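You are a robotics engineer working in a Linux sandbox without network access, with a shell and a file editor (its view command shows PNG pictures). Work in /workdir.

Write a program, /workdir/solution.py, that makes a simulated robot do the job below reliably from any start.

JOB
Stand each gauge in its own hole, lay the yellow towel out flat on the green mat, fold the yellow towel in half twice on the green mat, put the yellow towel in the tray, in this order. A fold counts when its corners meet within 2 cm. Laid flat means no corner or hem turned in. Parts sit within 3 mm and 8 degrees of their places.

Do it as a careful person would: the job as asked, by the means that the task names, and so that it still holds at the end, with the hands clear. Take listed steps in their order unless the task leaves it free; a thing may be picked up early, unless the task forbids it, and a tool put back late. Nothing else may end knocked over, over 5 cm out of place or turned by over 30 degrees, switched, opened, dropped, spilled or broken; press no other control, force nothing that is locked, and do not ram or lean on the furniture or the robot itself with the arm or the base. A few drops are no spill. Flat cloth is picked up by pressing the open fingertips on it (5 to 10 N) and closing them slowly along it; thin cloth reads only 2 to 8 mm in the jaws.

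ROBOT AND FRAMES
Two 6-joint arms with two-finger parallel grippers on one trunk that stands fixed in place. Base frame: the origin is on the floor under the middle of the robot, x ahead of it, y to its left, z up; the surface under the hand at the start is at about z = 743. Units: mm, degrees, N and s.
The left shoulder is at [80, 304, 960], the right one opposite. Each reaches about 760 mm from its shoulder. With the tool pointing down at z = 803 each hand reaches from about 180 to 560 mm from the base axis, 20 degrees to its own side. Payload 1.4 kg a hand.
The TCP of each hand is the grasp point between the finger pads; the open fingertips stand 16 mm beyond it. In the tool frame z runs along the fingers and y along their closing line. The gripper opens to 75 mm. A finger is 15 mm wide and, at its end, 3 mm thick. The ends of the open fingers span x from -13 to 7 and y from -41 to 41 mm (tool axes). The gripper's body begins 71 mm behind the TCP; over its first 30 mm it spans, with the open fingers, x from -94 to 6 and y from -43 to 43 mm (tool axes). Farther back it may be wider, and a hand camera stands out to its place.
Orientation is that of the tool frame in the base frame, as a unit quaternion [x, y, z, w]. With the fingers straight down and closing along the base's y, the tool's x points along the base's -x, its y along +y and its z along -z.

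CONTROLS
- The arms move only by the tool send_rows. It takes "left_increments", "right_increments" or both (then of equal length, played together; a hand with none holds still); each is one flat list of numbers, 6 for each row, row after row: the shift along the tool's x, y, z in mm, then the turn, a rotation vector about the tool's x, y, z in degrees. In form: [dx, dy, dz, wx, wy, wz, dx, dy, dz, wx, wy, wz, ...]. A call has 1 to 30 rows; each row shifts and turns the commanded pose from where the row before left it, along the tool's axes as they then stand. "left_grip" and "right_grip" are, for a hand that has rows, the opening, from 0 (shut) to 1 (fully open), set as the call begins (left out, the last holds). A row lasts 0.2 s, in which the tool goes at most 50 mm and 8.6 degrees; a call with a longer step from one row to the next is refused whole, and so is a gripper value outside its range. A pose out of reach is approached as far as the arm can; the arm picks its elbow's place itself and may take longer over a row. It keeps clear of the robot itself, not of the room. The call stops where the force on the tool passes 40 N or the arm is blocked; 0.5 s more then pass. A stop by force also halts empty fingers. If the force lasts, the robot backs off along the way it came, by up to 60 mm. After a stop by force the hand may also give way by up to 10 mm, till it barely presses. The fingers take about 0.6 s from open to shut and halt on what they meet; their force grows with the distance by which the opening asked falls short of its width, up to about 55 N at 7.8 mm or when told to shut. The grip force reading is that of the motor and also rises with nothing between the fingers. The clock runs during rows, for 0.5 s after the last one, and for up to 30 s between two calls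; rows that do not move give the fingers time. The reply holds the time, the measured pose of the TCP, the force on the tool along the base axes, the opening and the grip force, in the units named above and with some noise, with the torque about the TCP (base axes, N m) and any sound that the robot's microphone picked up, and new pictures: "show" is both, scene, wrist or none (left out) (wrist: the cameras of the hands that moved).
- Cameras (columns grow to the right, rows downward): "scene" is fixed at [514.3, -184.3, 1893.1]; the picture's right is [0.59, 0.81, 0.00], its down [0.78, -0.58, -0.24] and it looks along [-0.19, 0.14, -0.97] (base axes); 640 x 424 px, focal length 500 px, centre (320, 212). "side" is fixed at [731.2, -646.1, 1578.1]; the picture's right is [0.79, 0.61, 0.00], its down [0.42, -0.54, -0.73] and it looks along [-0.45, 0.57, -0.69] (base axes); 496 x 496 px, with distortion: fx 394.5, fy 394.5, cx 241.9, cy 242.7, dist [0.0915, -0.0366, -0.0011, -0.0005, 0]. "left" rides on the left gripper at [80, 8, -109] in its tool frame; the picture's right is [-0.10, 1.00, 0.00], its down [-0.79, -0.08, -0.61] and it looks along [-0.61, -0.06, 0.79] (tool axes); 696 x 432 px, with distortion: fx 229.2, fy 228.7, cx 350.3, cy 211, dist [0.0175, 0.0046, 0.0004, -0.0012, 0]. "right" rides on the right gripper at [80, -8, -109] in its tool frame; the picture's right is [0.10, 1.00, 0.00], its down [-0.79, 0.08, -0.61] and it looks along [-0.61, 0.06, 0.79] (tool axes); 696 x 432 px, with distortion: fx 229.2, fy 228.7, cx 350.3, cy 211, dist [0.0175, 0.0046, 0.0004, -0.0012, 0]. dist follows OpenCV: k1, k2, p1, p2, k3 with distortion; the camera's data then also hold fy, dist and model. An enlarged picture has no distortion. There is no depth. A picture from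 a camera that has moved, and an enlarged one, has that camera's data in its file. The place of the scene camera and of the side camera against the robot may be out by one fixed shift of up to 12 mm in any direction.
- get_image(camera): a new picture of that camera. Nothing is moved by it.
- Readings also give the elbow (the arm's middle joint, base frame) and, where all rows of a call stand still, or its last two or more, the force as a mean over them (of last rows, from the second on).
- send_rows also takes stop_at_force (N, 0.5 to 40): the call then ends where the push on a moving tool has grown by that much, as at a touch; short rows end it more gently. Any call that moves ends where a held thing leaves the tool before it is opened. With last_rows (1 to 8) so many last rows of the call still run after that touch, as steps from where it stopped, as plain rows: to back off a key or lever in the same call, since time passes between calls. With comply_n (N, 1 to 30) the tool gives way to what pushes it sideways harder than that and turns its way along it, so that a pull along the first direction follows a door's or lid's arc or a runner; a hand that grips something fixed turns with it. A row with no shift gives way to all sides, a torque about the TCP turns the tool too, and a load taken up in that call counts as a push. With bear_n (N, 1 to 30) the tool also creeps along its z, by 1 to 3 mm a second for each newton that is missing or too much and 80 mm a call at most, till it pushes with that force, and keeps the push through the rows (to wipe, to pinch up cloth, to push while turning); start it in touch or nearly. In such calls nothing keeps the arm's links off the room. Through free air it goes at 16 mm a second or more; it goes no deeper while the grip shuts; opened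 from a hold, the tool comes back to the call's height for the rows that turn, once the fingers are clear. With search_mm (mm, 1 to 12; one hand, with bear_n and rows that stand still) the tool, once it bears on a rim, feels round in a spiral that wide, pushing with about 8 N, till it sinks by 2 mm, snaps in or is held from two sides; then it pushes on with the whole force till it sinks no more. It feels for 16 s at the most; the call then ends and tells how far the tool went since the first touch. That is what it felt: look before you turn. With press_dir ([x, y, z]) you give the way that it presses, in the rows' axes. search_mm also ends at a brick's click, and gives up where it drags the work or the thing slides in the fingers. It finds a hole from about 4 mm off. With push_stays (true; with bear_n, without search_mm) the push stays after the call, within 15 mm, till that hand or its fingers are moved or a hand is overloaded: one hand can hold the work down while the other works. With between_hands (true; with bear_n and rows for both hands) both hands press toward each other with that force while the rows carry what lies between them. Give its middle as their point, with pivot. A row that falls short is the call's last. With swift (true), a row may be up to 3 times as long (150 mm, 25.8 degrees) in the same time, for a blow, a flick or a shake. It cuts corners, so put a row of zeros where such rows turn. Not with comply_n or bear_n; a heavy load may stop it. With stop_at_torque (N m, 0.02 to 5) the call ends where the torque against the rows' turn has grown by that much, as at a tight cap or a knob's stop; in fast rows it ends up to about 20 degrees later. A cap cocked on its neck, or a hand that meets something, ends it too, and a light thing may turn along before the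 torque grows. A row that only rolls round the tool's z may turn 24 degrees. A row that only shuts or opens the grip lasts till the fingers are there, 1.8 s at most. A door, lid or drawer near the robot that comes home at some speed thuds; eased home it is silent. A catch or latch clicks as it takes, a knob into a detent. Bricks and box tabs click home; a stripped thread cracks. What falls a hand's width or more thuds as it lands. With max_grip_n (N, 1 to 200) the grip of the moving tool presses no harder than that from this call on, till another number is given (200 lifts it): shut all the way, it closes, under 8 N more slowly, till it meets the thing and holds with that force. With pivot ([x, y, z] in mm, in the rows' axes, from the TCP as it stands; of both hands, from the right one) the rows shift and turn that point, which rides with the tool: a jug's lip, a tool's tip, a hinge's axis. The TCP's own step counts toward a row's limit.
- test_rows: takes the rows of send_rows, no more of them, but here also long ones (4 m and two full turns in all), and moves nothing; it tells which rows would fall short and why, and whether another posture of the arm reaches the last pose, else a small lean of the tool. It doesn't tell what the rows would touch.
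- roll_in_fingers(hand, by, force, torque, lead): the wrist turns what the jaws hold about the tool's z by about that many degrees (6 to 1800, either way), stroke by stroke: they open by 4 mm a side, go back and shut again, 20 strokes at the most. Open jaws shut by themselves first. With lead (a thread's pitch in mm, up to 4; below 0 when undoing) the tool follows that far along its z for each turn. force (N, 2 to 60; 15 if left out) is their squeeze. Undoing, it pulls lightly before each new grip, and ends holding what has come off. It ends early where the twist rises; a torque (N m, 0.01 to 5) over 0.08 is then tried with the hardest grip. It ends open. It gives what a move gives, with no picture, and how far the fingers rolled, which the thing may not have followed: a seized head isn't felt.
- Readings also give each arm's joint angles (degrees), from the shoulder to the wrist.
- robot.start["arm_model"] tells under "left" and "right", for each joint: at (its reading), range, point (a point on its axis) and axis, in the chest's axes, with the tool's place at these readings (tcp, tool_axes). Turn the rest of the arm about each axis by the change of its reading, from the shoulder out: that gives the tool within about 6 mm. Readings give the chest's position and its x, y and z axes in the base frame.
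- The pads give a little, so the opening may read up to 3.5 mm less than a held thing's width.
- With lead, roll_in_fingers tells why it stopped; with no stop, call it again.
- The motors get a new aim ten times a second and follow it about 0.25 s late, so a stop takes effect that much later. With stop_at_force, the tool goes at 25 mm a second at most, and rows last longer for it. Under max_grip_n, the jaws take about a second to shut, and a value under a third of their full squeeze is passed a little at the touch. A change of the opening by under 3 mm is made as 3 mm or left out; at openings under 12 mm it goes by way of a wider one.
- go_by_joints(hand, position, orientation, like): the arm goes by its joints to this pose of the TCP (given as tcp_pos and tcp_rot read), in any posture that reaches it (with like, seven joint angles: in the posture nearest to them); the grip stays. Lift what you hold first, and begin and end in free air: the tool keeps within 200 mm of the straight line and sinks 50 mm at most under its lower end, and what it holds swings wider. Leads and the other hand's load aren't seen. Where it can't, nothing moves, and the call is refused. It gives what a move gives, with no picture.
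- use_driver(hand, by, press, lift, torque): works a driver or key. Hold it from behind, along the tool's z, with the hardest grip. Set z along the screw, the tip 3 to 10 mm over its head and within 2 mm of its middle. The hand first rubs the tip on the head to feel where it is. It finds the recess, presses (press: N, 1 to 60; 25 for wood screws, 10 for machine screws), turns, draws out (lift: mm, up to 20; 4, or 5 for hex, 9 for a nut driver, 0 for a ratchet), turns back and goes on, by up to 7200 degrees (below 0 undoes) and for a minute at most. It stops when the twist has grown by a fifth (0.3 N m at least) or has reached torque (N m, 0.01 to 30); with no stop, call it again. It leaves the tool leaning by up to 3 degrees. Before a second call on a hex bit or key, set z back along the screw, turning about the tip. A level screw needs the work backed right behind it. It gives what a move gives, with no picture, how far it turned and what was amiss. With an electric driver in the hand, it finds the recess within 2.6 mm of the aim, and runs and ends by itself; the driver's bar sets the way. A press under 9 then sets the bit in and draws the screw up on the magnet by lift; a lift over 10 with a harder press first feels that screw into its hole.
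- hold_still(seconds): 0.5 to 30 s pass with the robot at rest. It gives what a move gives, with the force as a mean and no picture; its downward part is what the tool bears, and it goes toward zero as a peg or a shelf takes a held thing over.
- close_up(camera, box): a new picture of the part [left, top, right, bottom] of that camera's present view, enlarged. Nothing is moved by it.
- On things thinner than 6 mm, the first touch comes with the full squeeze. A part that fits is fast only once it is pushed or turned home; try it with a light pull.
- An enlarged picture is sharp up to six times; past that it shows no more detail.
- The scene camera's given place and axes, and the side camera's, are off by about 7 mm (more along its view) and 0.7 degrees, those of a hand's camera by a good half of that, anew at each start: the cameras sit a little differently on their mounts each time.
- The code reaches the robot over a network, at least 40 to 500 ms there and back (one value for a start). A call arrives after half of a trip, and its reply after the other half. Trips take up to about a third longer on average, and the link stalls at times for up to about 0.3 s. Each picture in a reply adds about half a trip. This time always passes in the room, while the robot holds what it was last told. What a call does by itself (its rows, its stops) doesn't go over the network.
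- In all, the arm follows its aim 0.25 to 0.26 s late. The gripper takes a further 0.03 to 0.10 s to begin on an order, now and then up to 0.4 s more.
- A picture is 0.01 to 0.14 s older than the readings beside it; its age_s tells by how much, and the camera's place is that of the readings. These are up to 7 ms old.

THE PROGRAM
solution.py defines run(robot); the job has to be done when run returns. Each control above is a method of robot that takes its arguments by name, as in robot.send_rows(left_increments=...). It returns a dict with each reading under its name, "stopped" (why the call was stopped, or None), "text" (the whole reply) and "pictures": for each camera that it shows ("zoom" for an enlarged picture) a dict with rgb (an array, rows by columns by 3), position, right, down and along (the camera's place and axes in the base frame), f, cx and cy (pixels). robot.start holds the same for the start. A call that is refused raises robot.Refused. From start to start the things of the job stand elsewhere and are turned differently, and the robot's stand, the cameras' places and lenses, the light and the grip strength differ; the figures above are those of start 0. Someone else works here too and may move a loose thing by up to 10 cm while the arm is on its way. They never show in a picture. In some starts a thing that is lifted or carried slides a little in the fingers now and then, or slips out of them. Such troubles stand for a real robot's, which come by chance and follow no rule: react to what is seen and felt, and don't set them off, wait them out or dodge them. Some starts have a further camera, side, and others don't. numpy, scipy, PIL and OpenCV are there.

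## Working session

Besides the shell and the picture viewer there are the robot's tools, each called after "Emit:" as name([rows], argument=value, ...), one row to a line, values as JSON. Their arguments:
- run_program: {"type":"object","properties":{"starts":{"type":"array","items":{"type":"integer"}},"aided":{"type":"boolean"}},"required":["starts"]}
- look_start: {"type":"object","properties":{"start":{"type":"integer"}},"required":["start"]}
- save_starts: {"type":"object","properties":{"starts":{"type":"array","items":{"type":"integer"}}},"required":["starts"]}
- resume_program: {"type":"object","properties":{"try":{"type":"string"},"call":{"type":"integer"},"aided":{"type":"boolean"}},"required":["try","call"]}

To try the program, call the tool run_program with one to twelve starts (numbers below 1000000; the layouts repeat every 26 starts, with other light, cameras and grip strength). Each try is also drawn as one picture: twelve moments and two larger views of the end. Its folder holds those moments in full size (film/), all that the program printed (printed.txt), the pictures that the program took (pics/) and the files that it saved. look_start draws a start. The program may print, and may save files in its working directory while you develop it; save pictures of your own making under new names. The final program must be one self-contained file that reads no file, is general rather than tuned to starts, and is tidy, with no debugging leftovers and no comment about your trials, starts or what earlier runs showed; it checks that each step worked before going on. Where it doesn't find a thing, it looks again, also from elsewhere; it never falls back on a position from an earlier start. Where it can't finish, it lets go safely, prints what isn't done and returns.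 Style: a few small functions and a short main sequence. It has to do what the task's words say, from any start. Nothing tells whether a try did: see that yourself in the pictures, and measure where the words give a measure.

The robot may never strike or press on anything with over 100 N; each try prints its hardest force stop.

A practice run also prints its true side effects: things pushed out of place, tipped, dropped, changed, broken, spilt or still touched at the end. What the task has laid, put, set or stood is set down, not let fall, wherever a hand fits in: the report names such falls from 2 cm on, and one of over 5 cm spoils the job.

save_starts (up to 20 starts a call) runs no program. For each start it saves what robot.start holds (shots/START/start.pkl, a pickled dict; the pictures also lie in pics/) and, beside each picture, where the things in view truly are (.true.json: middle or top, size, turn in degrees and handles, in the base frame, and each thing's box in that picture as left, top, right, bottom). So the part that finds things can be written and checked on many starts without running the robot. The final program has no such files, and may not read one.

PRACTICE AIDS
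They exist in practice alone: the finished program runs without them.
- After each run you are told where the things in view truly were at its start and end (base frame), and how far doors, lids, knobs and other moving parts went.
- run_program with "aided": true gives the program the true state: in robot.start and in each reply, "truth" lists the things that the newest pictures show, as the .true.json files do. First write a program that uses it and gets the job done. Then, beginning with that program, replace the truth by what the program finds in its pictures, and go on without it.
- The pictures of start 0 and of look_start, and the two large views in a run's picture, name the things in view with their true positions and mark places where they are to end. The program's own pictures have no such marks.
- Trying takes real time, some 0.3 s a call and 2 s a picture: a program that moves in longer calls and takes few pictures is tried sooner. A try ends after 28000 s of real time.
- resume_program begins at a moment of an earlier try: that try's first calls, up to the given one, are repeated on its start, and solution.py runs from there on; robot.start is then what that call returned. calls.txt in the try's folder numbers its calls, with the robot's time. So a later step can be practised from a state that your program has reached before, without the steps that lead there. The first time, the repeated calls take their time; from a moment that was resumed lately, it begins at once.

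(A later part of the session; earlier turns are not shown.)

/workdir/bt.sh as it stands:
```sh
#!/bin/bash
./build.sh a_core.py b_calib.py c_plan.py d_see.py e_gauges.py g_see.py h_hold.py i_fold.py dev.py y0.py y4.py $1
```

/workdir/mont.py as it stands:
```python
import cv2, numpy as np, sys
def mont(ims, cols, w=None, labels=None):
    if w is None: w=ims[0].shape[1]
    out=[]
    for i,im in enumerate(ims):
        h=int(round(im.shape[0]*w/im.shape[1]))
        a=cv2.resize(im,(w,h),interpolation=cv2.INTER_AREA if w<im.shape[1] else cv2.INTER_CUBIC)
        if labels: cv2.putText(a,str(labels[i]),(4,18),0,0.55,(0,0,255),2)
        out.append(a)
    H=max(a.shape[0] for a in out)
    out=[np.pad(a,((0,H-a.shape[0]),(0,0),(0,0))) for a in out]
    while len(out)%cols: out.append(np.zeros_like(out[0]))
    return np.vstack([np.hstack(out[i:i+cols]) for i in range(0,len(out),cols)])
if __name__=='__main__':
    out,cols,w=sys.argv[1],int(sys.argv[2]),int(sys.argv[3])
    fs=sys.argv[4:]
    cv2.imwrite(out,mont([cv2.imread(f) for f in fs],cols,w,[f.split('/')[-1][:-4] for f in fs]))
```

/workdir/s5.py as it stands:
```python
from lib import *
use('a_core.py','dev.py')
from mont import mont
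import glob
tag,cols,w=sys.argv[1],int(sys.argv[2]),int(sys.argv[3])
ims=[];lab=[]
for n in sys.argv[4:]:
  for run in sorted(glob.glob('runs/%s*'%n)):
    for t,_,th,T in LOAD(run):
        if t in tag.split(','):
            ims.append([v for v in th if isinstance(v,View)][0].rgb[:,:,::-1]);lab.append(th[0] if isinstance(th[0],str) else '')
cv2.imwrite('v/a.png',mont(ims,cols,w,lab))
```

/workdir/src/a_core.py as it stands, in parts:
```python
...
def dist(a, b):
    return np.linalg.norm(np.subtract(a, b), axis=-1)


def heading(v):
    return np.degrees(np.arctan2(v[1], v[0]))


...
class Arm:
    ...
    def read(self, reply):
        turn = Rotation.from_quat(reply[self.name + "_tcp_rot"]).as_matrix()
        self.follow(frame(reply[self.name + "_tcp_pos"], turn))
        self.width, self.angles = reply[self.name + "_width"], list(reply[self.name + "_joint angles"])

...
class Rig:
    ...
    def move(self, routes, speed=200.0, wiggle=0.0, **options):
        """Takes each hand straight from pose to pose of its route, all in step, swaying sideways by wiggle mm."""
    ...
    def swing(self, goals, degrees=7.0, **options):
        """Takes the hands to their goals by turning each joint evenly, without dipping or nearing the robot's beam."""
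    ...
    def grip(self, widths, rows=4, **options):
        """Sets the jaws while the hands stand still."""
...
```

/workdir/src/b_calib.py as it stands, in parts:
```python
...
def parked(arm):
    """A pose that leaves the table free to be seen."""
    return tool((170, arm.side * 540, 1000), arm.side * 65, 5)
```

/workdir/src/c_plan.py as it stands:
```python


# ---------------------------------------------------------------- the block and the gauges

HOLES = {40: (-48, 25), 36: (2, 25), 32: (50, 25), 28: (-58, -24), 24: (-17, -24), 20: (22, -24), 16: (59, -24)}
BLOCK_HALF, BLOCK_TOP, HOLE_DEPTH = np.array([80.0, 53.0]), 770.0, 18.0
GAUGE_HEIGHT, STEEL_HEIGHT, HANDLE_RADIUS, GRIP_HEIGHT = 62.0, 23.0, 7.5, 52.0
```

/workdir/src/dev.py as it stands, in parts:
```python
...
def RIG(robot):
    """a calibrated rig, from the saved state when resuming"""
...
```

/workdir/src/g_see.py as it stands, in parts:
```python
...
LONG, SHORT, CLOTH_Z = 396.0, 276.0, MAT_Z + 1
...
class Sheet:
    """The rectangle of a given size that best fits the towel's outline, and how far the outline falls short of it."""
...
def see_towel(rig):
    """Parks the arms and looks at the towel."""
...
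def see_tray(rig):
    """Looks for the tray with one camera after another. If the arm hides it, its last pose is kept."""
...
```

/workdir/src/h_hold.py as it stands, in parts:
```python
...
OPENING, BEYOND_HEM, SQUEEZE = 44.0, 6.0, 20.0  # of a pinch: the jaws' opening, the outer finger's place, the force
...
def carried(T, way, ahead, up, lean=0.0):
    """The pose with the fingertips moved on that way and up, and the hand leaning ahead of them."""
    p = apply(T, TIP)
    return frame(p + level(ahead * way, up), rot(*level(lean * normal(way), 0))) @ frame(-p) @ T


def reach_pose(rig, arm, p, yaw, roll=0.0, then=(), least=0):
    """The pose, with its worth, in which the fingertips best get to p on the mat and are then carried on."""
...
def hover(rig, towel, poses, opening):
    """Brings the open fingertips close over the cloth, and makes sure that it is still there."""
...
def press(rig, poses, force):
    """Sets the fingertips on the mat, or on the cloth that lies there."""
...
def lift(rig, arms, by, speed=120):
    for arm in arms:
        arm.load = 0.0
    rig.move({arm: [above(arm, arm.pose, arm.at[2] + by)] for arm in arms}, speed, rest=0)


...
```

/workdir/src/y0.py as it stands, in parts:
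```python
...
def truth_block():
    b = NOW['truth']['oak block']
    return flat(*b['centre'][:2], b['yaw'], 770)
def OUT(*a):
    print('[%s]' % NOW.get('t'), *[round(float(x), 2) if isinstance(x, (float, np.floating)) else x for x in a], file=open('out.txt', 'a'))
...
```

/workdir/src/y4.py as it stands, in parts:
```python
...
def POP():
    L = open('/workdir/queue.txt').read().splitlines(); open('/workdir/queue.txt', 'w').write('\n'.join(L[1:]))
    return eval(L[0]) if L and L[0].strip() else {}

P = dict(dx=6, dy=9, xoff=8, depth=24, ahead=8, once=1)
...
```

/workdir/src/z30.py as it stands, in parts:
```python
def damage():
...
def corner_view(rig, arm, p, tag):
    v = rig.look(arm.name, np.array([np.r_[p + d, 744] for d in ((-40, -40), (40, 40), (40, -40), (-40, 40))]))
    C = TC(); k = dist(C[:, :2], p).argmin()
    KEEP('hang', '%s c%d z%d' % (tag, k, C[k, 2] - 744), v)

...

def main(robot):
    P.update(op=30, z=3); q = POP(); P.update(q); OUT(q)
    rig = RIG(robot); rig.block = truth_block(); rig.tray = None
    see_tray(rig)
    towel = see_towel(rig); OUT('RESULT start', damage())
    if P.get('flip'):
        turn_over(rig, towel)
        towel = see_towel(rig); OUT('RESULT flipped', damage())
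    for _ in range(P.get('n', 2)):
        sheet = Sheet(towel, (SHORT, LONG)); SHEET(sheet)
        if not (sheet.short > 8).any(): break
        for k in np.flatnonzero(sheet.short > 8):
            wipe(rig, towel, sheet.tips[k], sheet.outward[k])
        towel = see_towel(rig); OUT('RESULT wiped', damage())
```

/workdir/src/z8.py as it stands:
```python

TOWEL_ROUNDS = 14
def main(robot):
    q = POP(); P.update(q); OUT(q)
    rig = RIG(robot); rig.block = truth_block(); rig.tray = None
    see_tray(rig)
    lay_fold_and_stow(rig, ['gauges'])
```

View /workdir/v/a.png

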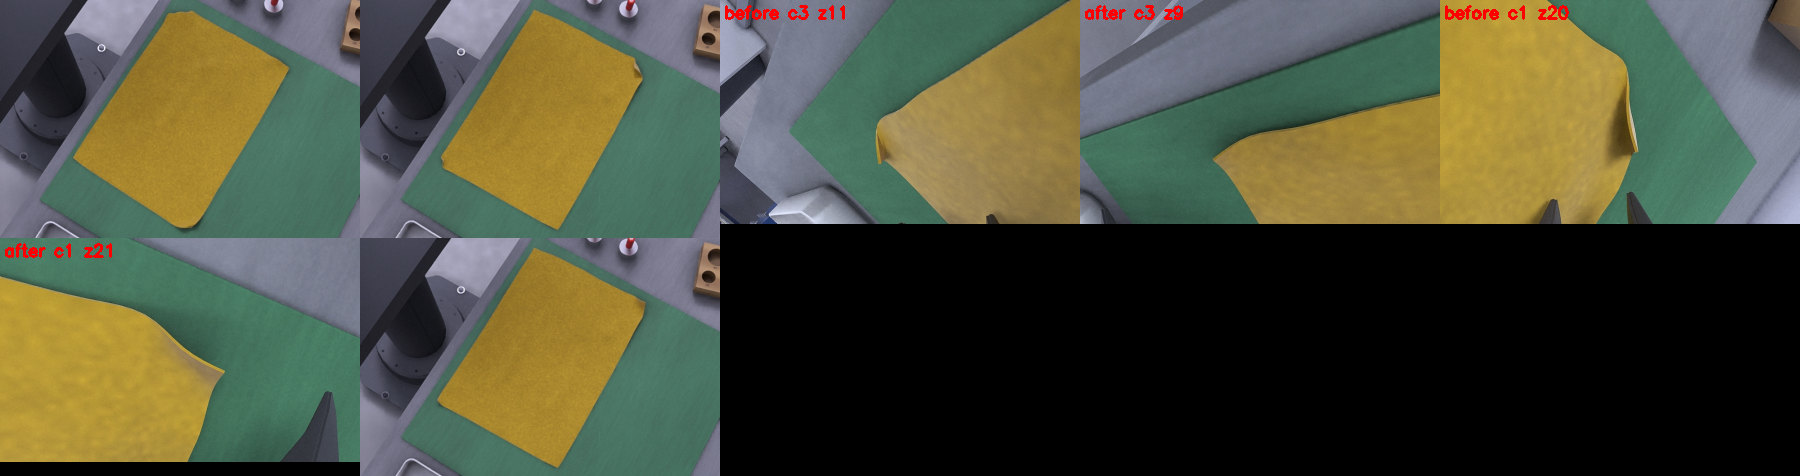

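```bash
cd /workdir && python - <<'E'
s=open('src/z30.py').read()
s=s[:s.index('def main')]+'''
def iron(rig, at, out, to):
    options = [(worth - dist(at, arm.base[:2]) / 50, arm, T) for arm in rig.arms for turn in (90, -90)
               for worth, T in [reach_pose(rig, arm, at - (P['inset'] + OPENING / 2) * out, heading(out) + turn, then=[(out, -25, 0)])]]
    _, arm, T = max(options, key=first)
    rig.swing({other: parked(other) for other in rig.arms if other is not arm}, rest=0)
    hover(rig, None, {arm: carried(T, out, -25, 0)}, OPENING)
    rig.move({arm: [carried(T, out, -25, 6), carried(T, out, 0, 6)]}, 40, rest=0)
    press(rig, {arm: T}, 7.0)
    rig.grip({arm: to}, 3); corner_view(rig, arm, at, 'arch')
    rig.grip({arm: OPENING + 4}, 3)
    lift(rig, [arm], 50); corner_view(rig, arm, at, 'after')

def main(robot):
    P.update(inset=6); q = POP(); P.update(q); OUT(q)
    rig = RIG(robot); rig.block = truth_block(); rig.tray = None
    see_tray(rig)
    towel = see_towel(rig); OUT('RESULT start', damage())
    for k, to in P['ops']:
        sheet = Sheet(towel, (SHORT, LONG))
        iron(rig, sheet.corners[k], sheet.outward[k], to)
        towel = see_towel(rig); OUT('RESULT ironed', k, to, damage())
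'''
open('src/z31.py','w').write(s)
E
./bt.sh z31.py; echo "dict(ops=[(2,34),(2,26),(0,34),(2,16),(0,26)])" > queue.txt
```

```text
(no output)
```

Emit:
resume_program(try="119_start20", call=131, aided=true)

```text
start 20: the program ran to its end; ended at 417 s after 86 calls; force stops 0; side effects: none; picture: runs/120_start20/film.png
truly, at the start (base frame, mm): oak block middle [712.0, 334.0, 755.0], turned 16.0 degrees; sixteen millimetre gauge middle [353.0, 384.0, 771.0], turned 157.0 degrees; twenty millimetre gauge middle [357.0, 318.0, 771.0], turned 133.0 degrees; twenty-four millimetre gauge middle [567.0, 433.0, 771.0], turned -64.0 degrees; twenty-eight millimetre gauge middle [503.0, 395.0, 771.0], turned -7.0 degrees; thirty-two millimetre gauge middle [360.0, 442.0, 771.0], turned -31.0 degrees; thirty-six millimetre gauge middle [410.0, 261.0, 771.0], turned 115.0 degrees; forty millimetre gauge middle [487.0, 273.0, 771.0], turned -135.0 degrees; yellow towel middle [409.0, -160.0, 763.0], its own corners [[421.0, -202.0, 744.0], [522.0, -185.0, 744.0], [536.0, -138.0, 744.0], [307.0, -67.0, 744.0]], 29% lying open; green mat top [555.0, -50.0, 743.0], turned -90.0 degrees; tray top [470.0, -435.0, 744.0], turned -90.0 degrees
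truly, at the end (base frame, mm): oak block middle [712.0, 334.0, 755.0], turned 16.0 degrees; sixteen millimetre gauge middle [353.0, 384.0, 771.0], turned 157.0 degrees; twenty millimetre gauge middle [357.0, 318.0, 771.0], turned 133.0 degrees; twenty-four millimetre gauge middle [567.0, 433.0, 771.0], turned -64.0 degrees; twenty-eight millimetre gauge middle [503.0, 395.0, 771.0], turned -7.0 degrees; thirty-two millimetre gauge middle [360.0, 442.0, 771.0], turned -31.0 degrees; thirty-six millimetre gauge middle [410.0, 261.0, 771.0], turned 115.0 degrees; forty millimetre gauge middle [487.0, 273.0, 771.0], turned -135.0 degrees; yellow towel middle [449.0, -18.0, 744.0], its own corners [[315.0, 177.0, 744.0], [574.0, 165.0, 754.0], [583.0, -210.0, 744.0], [313.0, -214.0, 751.0]], 98% lying open; green mat top [555.0, -50.0, 743.0], turned -90.0 degrees; tray top [470.0, -435.0, 744.0], turned -90.0 degrees; tray middle [470.0, -435.0, 755.0], turned -90.0 degrees
real 233 cpu 2
```

```bash
cd /workdir && grep -v -e '] tray' -e TOWEL runs/120*/out.txt | cut -c1-160; python s5.py hang 5 300 120
```

```text
[None] {'ops': [(2, 34), (2, 26), (0, 34), (2, 16), (0, 26)]}
[6 283s] RESULT start ([1, 5, 2, 0], [0, 21, 0, 9])
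[22 311s] RESULT ironed 2 34 ([1, 4, 2, 0], [0, 15, 0, 9])
[38 339s] RESULT ironed 2 26 ([2, 6, 2, 0], [0, 7, 0, 9])
[54 363s] RESULT ironed 0 34 ([3, 6, 3, 0], [0, 7, 0, 7])
[70 391s] RESULT ironed 2 16 ([3, 13, 2, 0], [0, 10, 0, 7])
[86 416s] RESULT ironed 0 26 ([3, 14, 2, 0], [0, 10, 0, 7])
```

```bash
cd /workdir; wc -l src/a_core.py src/b_calib.py src/c_plan.py src/d_see.py src/e_gauges.py src/g_see.py src/h_hold.py src/i_fold.py src/dev.py src/y0.py src/y4.py src/z8.py src/z30.py src/z31.py; cat src/h_hold.py
```

```text
   448 src/a_core.py
   132 src/b_calib.py
     7 src/c_plan.py
   173 src/d_see.py
   452 src/e_gauges.py
   176 src/g_see.py
   324 src/h_hold.py
   206 src/i_fold.py
    73 src/dev.py
    25 src/y0.py
    56 src/y4.py
     7 src/z8.py
    57 src/z30.py
    65 src/z31.py
  2201 total


# ---------------------------------------------------------------- handling cloth

TIP = np.array([3.0, 0.0, 16.0])
OPENING, BEYOND_HEM, SQUEEZE = 44.0, 6.0, 20.0  # of a pinch: the jaws' opening, the outer finger's place, the force


def tip(arm):
    return apply(arm.pose, TIP)


def tip_pose(p, yaw, tilt, roll=0.0):
    return tool(p, yaw, tilt) @ frame(R=rot(x=roll)) @ frame(-TIP)


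def holding(arm, p, yaw, least=0):
    """The pose with the fingertips at p and the least tilt that the arm takes with ease."""
    return max((tip_pose(p, yaw, tilt) for tilt in range(least, 95, 5)), key=lambda T: min(arm.margin(T), 7))


def limbs(arm, T):
    """Balls that cover the hand and the forearm at this pose."""
    q, wrist = arm.joints(T), apply(T, WRIST_IN_TOOL)
    elbow = arm.base + np.r_[(SHOULDER_OUT + UPPER_ARM * toward(q[1])[1]) * toward(q[0]), UPPER_ARM * toward(q[1])[0]]
    joint = apply(frame(wrist, rot(z=q[0]) @ rot(y=q[1] + q[2] + q[3] - 180)), WRIST_DROP * UP)
    forearm = [np.r_[joint + t * (elbow - joint), 78] for t in np.linspace(0, 1, 6)]
    return np.vstack([np.c_[apply(T, HAND[:, :3]), HAND[:, 3]], forearm])


def apart(poses):
    """The least gap between the two arms."""
    a, b = [limbs(arm, T) for arm, T in poses.items()]
    return (dist(a[:, None, :3], b[:, :3]) - a[:, None, 3] - b[:, 3]).min()


def obstacles(rig):
    """The robot's beam, the block with its gauges, and the tray's walls."""
    walls = [(rig.tray @ flat(*(side * axis * TRAY_HALF), 0), (1 - axis) * TRAY_HALF, 4, TRAY_RIM)
             for axis in np.eye(2) for side in (1, -1)]
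    return walls + [BEAM[:2] + (12, 892), (rig.block, BLOCK_HALF, 0, BLOCK_TOP + GAUGE_HEIGHT - HOLE_DEPTH)]


def carried(T, way, ahead, up, lean=0.0):
    """The pose with the fingertips moved on that way and up, and the hand leaning ahead of them."""
    p = apply(T, TIP)
    return frame(p + level(ahead * way, up), rot(*level(lean * normal(way), 0))) @ frame(-p) @ T


def reach_pose(rig, arm, p, yaw, roll=0.0, then=(), least=0):
    """The pose, with its worth, in which the fingertips best get to p on the mat and are then carried on."""
    def option(tilt):
        T = tip_pose(level(p, MAT_Z), yaw, tilt, roll)
        poses = [T, shifted(T, 40 * UP)] + [carried(T, *step) for step in then]
        worth = min(arm.margin(*poses) - 2, 6)
        return (worth if worth < -6 else min(worth, *(3 * clearance(U, things) - 18 for U in poses))) - tilt / 10, T

    things = obstacles(rig)
    return max(map(option, range(least, 60, 5)), key=first)


def hover(rig, towel, poses, opening):
    """Brings the open fingertips close over the cloth, and makes sure that it is still there."""
    rig.swing({arm: above(arm, T, T[2, 3] + 85) for arm, T in poses.items()}, rest=1,
              grips=dict.fromkeys(poses, opening))
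    rig.move({arm: [shifted(T, 20 * UP)] for arm, T in poses.items()}, 100, rest=1)
    if towel is not None and towel.has_moved(rig):
        raise Failed("the towel is no longer where it was seen")


def press(rig, poses, force):
    """Sets the fingertips on the mat, or on the cloth that lies there."""
    rig.move({arm: [shifted(T, 8 * UP)] for arm, T in poses.items()}, 40, rest=1)
    for load, depth in ((0.5, 0), (force / 2, 1), (force, 2)):
        for arm in poses:
            arm.load = -load
        rig.move({arm: [shifted(T, -depth * UP)] for arm, T in poses.items()}, 15, pressing=True, rest=0)


def has_cloth(arm):
    return 0.5 < arm.width < 30


def pinch(rig, towel, poses, opening=OPENING):
    """Presses the open fingertips on the cloth and gathers it into the jaws."""
    hover(rig, towel, poses, opening)
    press(rig, poses, 7.0)
    touched = {arm: tip(arm)[:2] for arm in poses}  #D
    rig.grip(dict.fromkeys(poses, 0), 8, max_grip_n=SQUEEZE)
    for arm in poses:
        arm.load = 0.0
        OUT(' pinch', arm.name, arm.width, touched[arm] - apply(poses[arm], TIP)[:2], tip(arm) - apply(poses[arm], TIP), 'tilt', int(np.degrees(np.arccos(-poses[arm][2, 2]))))  #D
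    if not all(map(has_cloth, poses)):
        raise Failed("the fingers missed the towel")


def lift(rig, arms, by, speed=120):
    for arm in arms:
        arm.load = 0.0
    rig.move({arm: [above(arm, arm.pose, arm.at[2] + by)] for arm in arms}, speed, rest=0)


def release(rig, arms):
    rig.grip(dict.fromkeys(arms, 40), 2)
    lift(rig, arms, 70)


def put_down(rig):
    """After any trouble: lowers onto the mat whatever cloth is still held, and takes the hands off it."""
    for arm in rig.arms:
        arm.load = 0.0
    holders = [arm for arm in rig.arms if has_cloth(arm) and tip(arm)[2] > MAT_Z + 50]
    low = [arm for arm in rig.arms if arm not in holders and tip(arm)[2] < MAT_Z + 70]
    if low:
        release(rig, low)
    if len(holders) == 1:
        rig.swing({arm: parked(arm) for arm in rig.arms if arm not in holders})
        trail_by_one(rig, holders[0])
    elif holders:
        lay_by_two(rig, 1)


def slide(rig, towel, a, b):
    """Presses a fingertip on the cloth at a and slides it to b."""
    options = [(worth - dist(a, arm.base[:2]) / 50, arm, T) for arm in rig.arms for turn in (0, 45, -45, 90, -90)
               for worth, T in [reach_pose(rig, arm, a, arm.bearing(a) + turn, then=[(b - a, 1, 0)])]]
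    _, arm, T = max(options, key=first)
    rig.swing({other: parked(other) for other in rig.arms if other is not arm}, rest=0)
    hover(rig, towel, {arm: T}, 0)
    press(rig, {arm: T}, 4.0)
    goal, lag = shifted(T, level(tip(arm)[:2] + b - 2 * a, -2)), level(min(dist(a, b), 12) * unit(b - a), 0)
    for _ in range(3):
        rig.move({arm: [shifted(goal, lag)]}, 60, pressing=True)
        left = (apply(goal, TIP) - tip(arm))[:2]
        if left @ unit(b - a) < 3:
            break
        lag = lag + level(left, 0)
    OUT(' slide', arm.name, b - a, left)  #D
    lift(rig, [arm], 50)


# ---------------------------------------------------------------- laying the towel out

def room_across(rig, half, gap=25):
    """The y nearest to the robot's middle at which cloth of this half width lies on the mat, clear of the block."""
    left = min(rig.mat[1] + MAT_HALF, apply(rig.block, rectangle(BLOCK_HALF, 0))[:, 1].min())
    least = rig.mat[1] - MAT_HALF + half
    return max(min(max(0, least + 22), left - half - gap), least)


def pinch_poses(rig, arm, hem, inward):
    """Poses for a pinch at the hem, the outer finger a little lower and beyond it; each with its worth."""
    p, options = hem + (OPENING / 2 - BEYOND_HEM) * inward, []
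    for way, turn, least in product((1, -1), (0, 15, -15, 30, -30), (0, 30)):
        worth, T = reach_pose(rig, arm, p, heading(inward) + 90 * way + turn, 3.0 * way, least=least)
        options.append((worth - abs(turn) / 12, T, way))
    return [option for option in options if option[0] > -6]


def pair_worth(towel, a, b):
    """How well the towel is likely to hang open from two corners: best from the ends of a long hem that lie clean."""
    def near(length, to):
        return np.exp(-((length - to) / 40) ** 2)

    span, (length, bend) = dist(a.at, b.at), min(towel.edge(a, b), towel.edge(b, a))
    plain, clean, spread = np.clip((45 - bend) / 20, 0, 1), np.clip([a.worth, b.worth], -3, 2), towel.open > 0.92
    long = max(0.75 * near(span, LONG - 20), plain * near(length, LONG - 15)) * (7.5 if spread or clean.min() > -1 else 5.5)
    short = plain * near(length, SHORT - 10) * (-3 if spread else 6.5)
    return clean.sum() + long + short + span / 300 - 5 * (span > LONG + 25)


def both_at(rig, x, y, z, span, turn):
    least = 25 * (turn > 0 and span < 290)
    return {arm: holding(arm, (x, y + arm.side * span / 2, z), -turn * arm.side, least) for arm in rig.arms}


def both_along(rig, points):
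    poses = [both_at(rig, *point) for point in points]
    return {arm: [pose[arm] for pose in poses] for arm in rig.arms}


def lifted(rig, span, way):
    """Where the hands hold the towel up for stretching: x, y, z, their distance, and how far they are turned in."""
    return 400, room_across(rig, LONG / 2) / 2, 1000, max(span - 10, 200), 40 if way > 0 else 10


def passes(start, end):
    """Whether the arms keep clear of each other when they swing from these poses to those."""
    joints = {arm: (arm.joints(start[arm]), arm.joints(end[arm])) for arm in start}
    return all(apart({arm: arm.true_pose(a + t * (b - a), arm.errors) for arm, (a, b) in joints.items()}) > 20
               for t in np.linspace(0, 1, 8))


def plan_pair(rig, towel, corners, poses):
    """The best two corners to take: the hands' poses, and the way to trail the towel (1 is away from the robot)."""
    options = []
    for a, b in permutations(corners, 2):
        worth, way = pair_worth(towel, a, b), -1 if cross(b.at - a.at, towel.middle - a.at) > 0 else 1
        up = both_at(rig, *lifted(rig, dist(a.at, b.at) - 50, way))
        for (ease, A, left_way), (also, B, right_way) in product(poses[rig.left, a], poses[rig.right, b]):
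            ease, also = ease - 2 * (left_way < 0), also - 2 * (right_way > 0)
            options.append((worth + min(ease, also) / 4 + (ease + also) / 16, {rig.left: A, rig.right: B}, way, up))
    for worth, both, way, up in sorted(options, key=first, reverse=True)[:1500]:
        if worth > -2 and apart(both) > 20 and passes(both, up):
            OUT('PAIR', worth, [TRUE_CORNER(T) for T in both.values()], way, 'corners', [(TRUE_CORNER(frame(level(c.at, 0))), round(float(c.worth), 1)) for c in corners])  #D
            return both, way
    return None, 1


def stretch(rig, way):
    """Lifts the towel and draws the hands apart till it holds them back. Gives their distance then."""
    x, y, z, span, turn = lifted(rig, dist(tip(rig.left), tip(rig.right)), way)
    rig.swing(both_at(rig, x, y, z, span, turn), degrees=6, pressing=True)
    for span in np.arange(min(span + 20, 460), 480, 25):
        rig.move(both_along(rig, [(x, y, z, span, turn)]), 80, pressing=True, rest=1)
        reached = dist(tip(rig.left), tip(rig.right))
        if span - reached > 14:
            break
    return max(reached - 4, 195)


def lay_points(rig, span, way):
    """The course of two hands that lay the hanging towel down, trailing it over the mat."""
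    hang = np.interp(span, (230, 310, 370, 410), (LONG, SHORT, SHORT, 230)) - 27
    near = max(rig.mat[0] - MAT_HALF + 15, 285) if hang < 300 else max(rig.mat[0] - MAT_HALF - 10, 255)
    start, end = (near - 25, near + hang) if way > 0 else (near + hang + 55, near + 27)
    y = room_across(rig, span / 2 + 25, 25 if hang < 300 else 95)
    OUT(' LAY', span, hang, way, y)  #D
    return [(start, y, MAT_Z + hang + 35, span, 45 * (way > 0))] + [
        (start + t * (end - start), y, MAT_Z + max((1 - 1.08 * t) * hang + 15, 14), span, 45 * way * max(way, t))
        for t in np.linspace(0.1, 1, 10)]


def lay_by_two(rig, way):
    """Stretches the towel between the hands and lays it down."""
    points = lay_points(rig, stretch(rig, way), way)
    rig.swing(both_at(rig, *points[0]), degrees=6, pressing=True)
    rig.move(both_along(rig, points[1:]), 130, pressing=True)
    OUT(' laid', [tip(a) for a in rig.arms], [a.width for a in rig.arms])  #D
    release(rig, rig.arms)


def trail_by_one(rig, arm):
    """Lets the towel hang from one hand and lays it down across the mat."""
    x, y = max(rig.mat[0] - MAT_HALF + 130, 380), room_across(rig, 215)
    route = [(x, y - arm.side * (170 - 370 * t), 1180 - min(t * 450, 420)) for t in np.linspace(0, 1, 10)]
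    route = [holding(arm, p, arm.bearing(p)) for p in route]
    rig.swing({arm: route[0]}, degrees=6)
    rig.move({arm: route[1:]}, 150)
    release(rig, [arm])


def plan_one(rig, towel, poses):
    """The best pose for one hand to take a corner, or else any part of the outline."""
    options = [(min(corner.worth, 2) + ease / 4, arm, T) for (arm, corner), some in poses.items() for ease, T, _ in some]
    options = options or [(ease, arm, T) for arm in rig.arms for p in towel.rim[::100]
                          for ease, T, _ in pinch_poses(rig, arm, p, unit(towel.middle - p))]
    if not options:
        raise Failed("the towel is out of reach")
    OUT('ONE', [TRUE_CORNER(max(options, key=first)[2])])  #D
    return dict([max(options, key=first)[1:]])


class Spreader:
    """Works the towel toward lying flat, and keeps from making the same try over and over."""

    def __init__(self, folded=False):
        self.folded, self.lays, self.smoothed, self.doubted, self.chance = folded, 0, 0, [], np.random.default_rng()

    def is_flat(self, rig, towel):
        sheet, slack = Sheet(towel, (SHORT, LONG)), 6 * (self.smoothed > 0) + self.lays / 4
        return towel.open > 0.96 and in_place(rig, sheet) and max(sheet.short.max(), 2 - sheet.off.min()) < 10 + slack

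    def work(self, rig, towel):
        sheet = Sheet(towel, (SHORT, LONG))
        if towel.open > 0.92 and in_place(rig, sheet) and -25 < sheet.off.min() and sheet.blunt.max() < 32 and self.smoothed < 2:
            self.smoothed += 1
            smooth(rig, towel)
        else:
            self.lays, self.smoothed = self.lays + 1, 0
            self.lay_anew(rig, towel)

    def lay_anew(self, rig, towel):
        """Lays the towel down anew: by two corners if such show, else by one."""
        for corner in towel.corners:
            corner.worth = min(corner.worth, 2.5) - sum(doubt for doubt, p in self.doubted if dist(corner.at, p) < 40)
            corner.worth += self.chance.normal(0, np.clip((self.lays - 4) / 4, 0, 1.5))
        corners = sorted(towel.corners, key=lambda corner: -corner.worth)[:7]
        poses = {(arm, corner): pinch_poses(rig, arm, corner.at, corner.inward) for arm in rig.arms for corner in corners}
        both, way = (None, 1) if self.folded else plan_pair(rig, towel, corners, poses)
        both = both or plan_one(rig, towel, poses)
        self.doubted += [(1.5, apply(T, TIP)[:2]) for T in both.values()]
        pinch(rig, towel, both)
        lift(rig, both, 45, 80)
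        self.folded, self.doubted = False, []
        if len(both) == 1:
            return trail_by_one(rig, *both)
        lay_by_two(rig, way)
        self.doubted = [(1.0, tip(arm)[:2]) for arm in rig.arms]


def on_mat(rig, points):
    return np.abs(apply(inv(flat(*rig.mat)), level(points, 0))[:, :2]).max() < MAT_HALF + 3


def in_place(rig, sheet):
    """Whether the towel lies on the mat with its long hems across, within reach for folding."""
    return on_mat(rig, sheet.corners) and abs(sheet.yaw) < 20 and 370 < sheet.middle[0] < 510


def smooth(rig, towel):
    """Unrolls the corners that are tucked under, and draws out those that fall short."""
    sheet = Sheet(towel, (SHORT, LONG))
    for k in np.flatnonzero(sheet.blunt > 9):
        start = sheet.tips[k] - 45 * sheet.outward[k]
        slide(rig, towel, start, start - (15 + 2 * sheet.blunt[k]) * sheet.outward[k])
        towel = None
    if towel is None:
        towel = see_towel(rig)
        sheet = Sheet(towel, (SHORT, LONG))
        SHEET(sheet)  #D
    for k in np.flatnonzero((sheet.short > 9) & (sheet.short < 90)):
        slide(rig, towel, sheet.tips[k] - 22 * sheet.outward[k], sheet.corners[k] - 20 * sheet.outward[k])
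        towel = None
```

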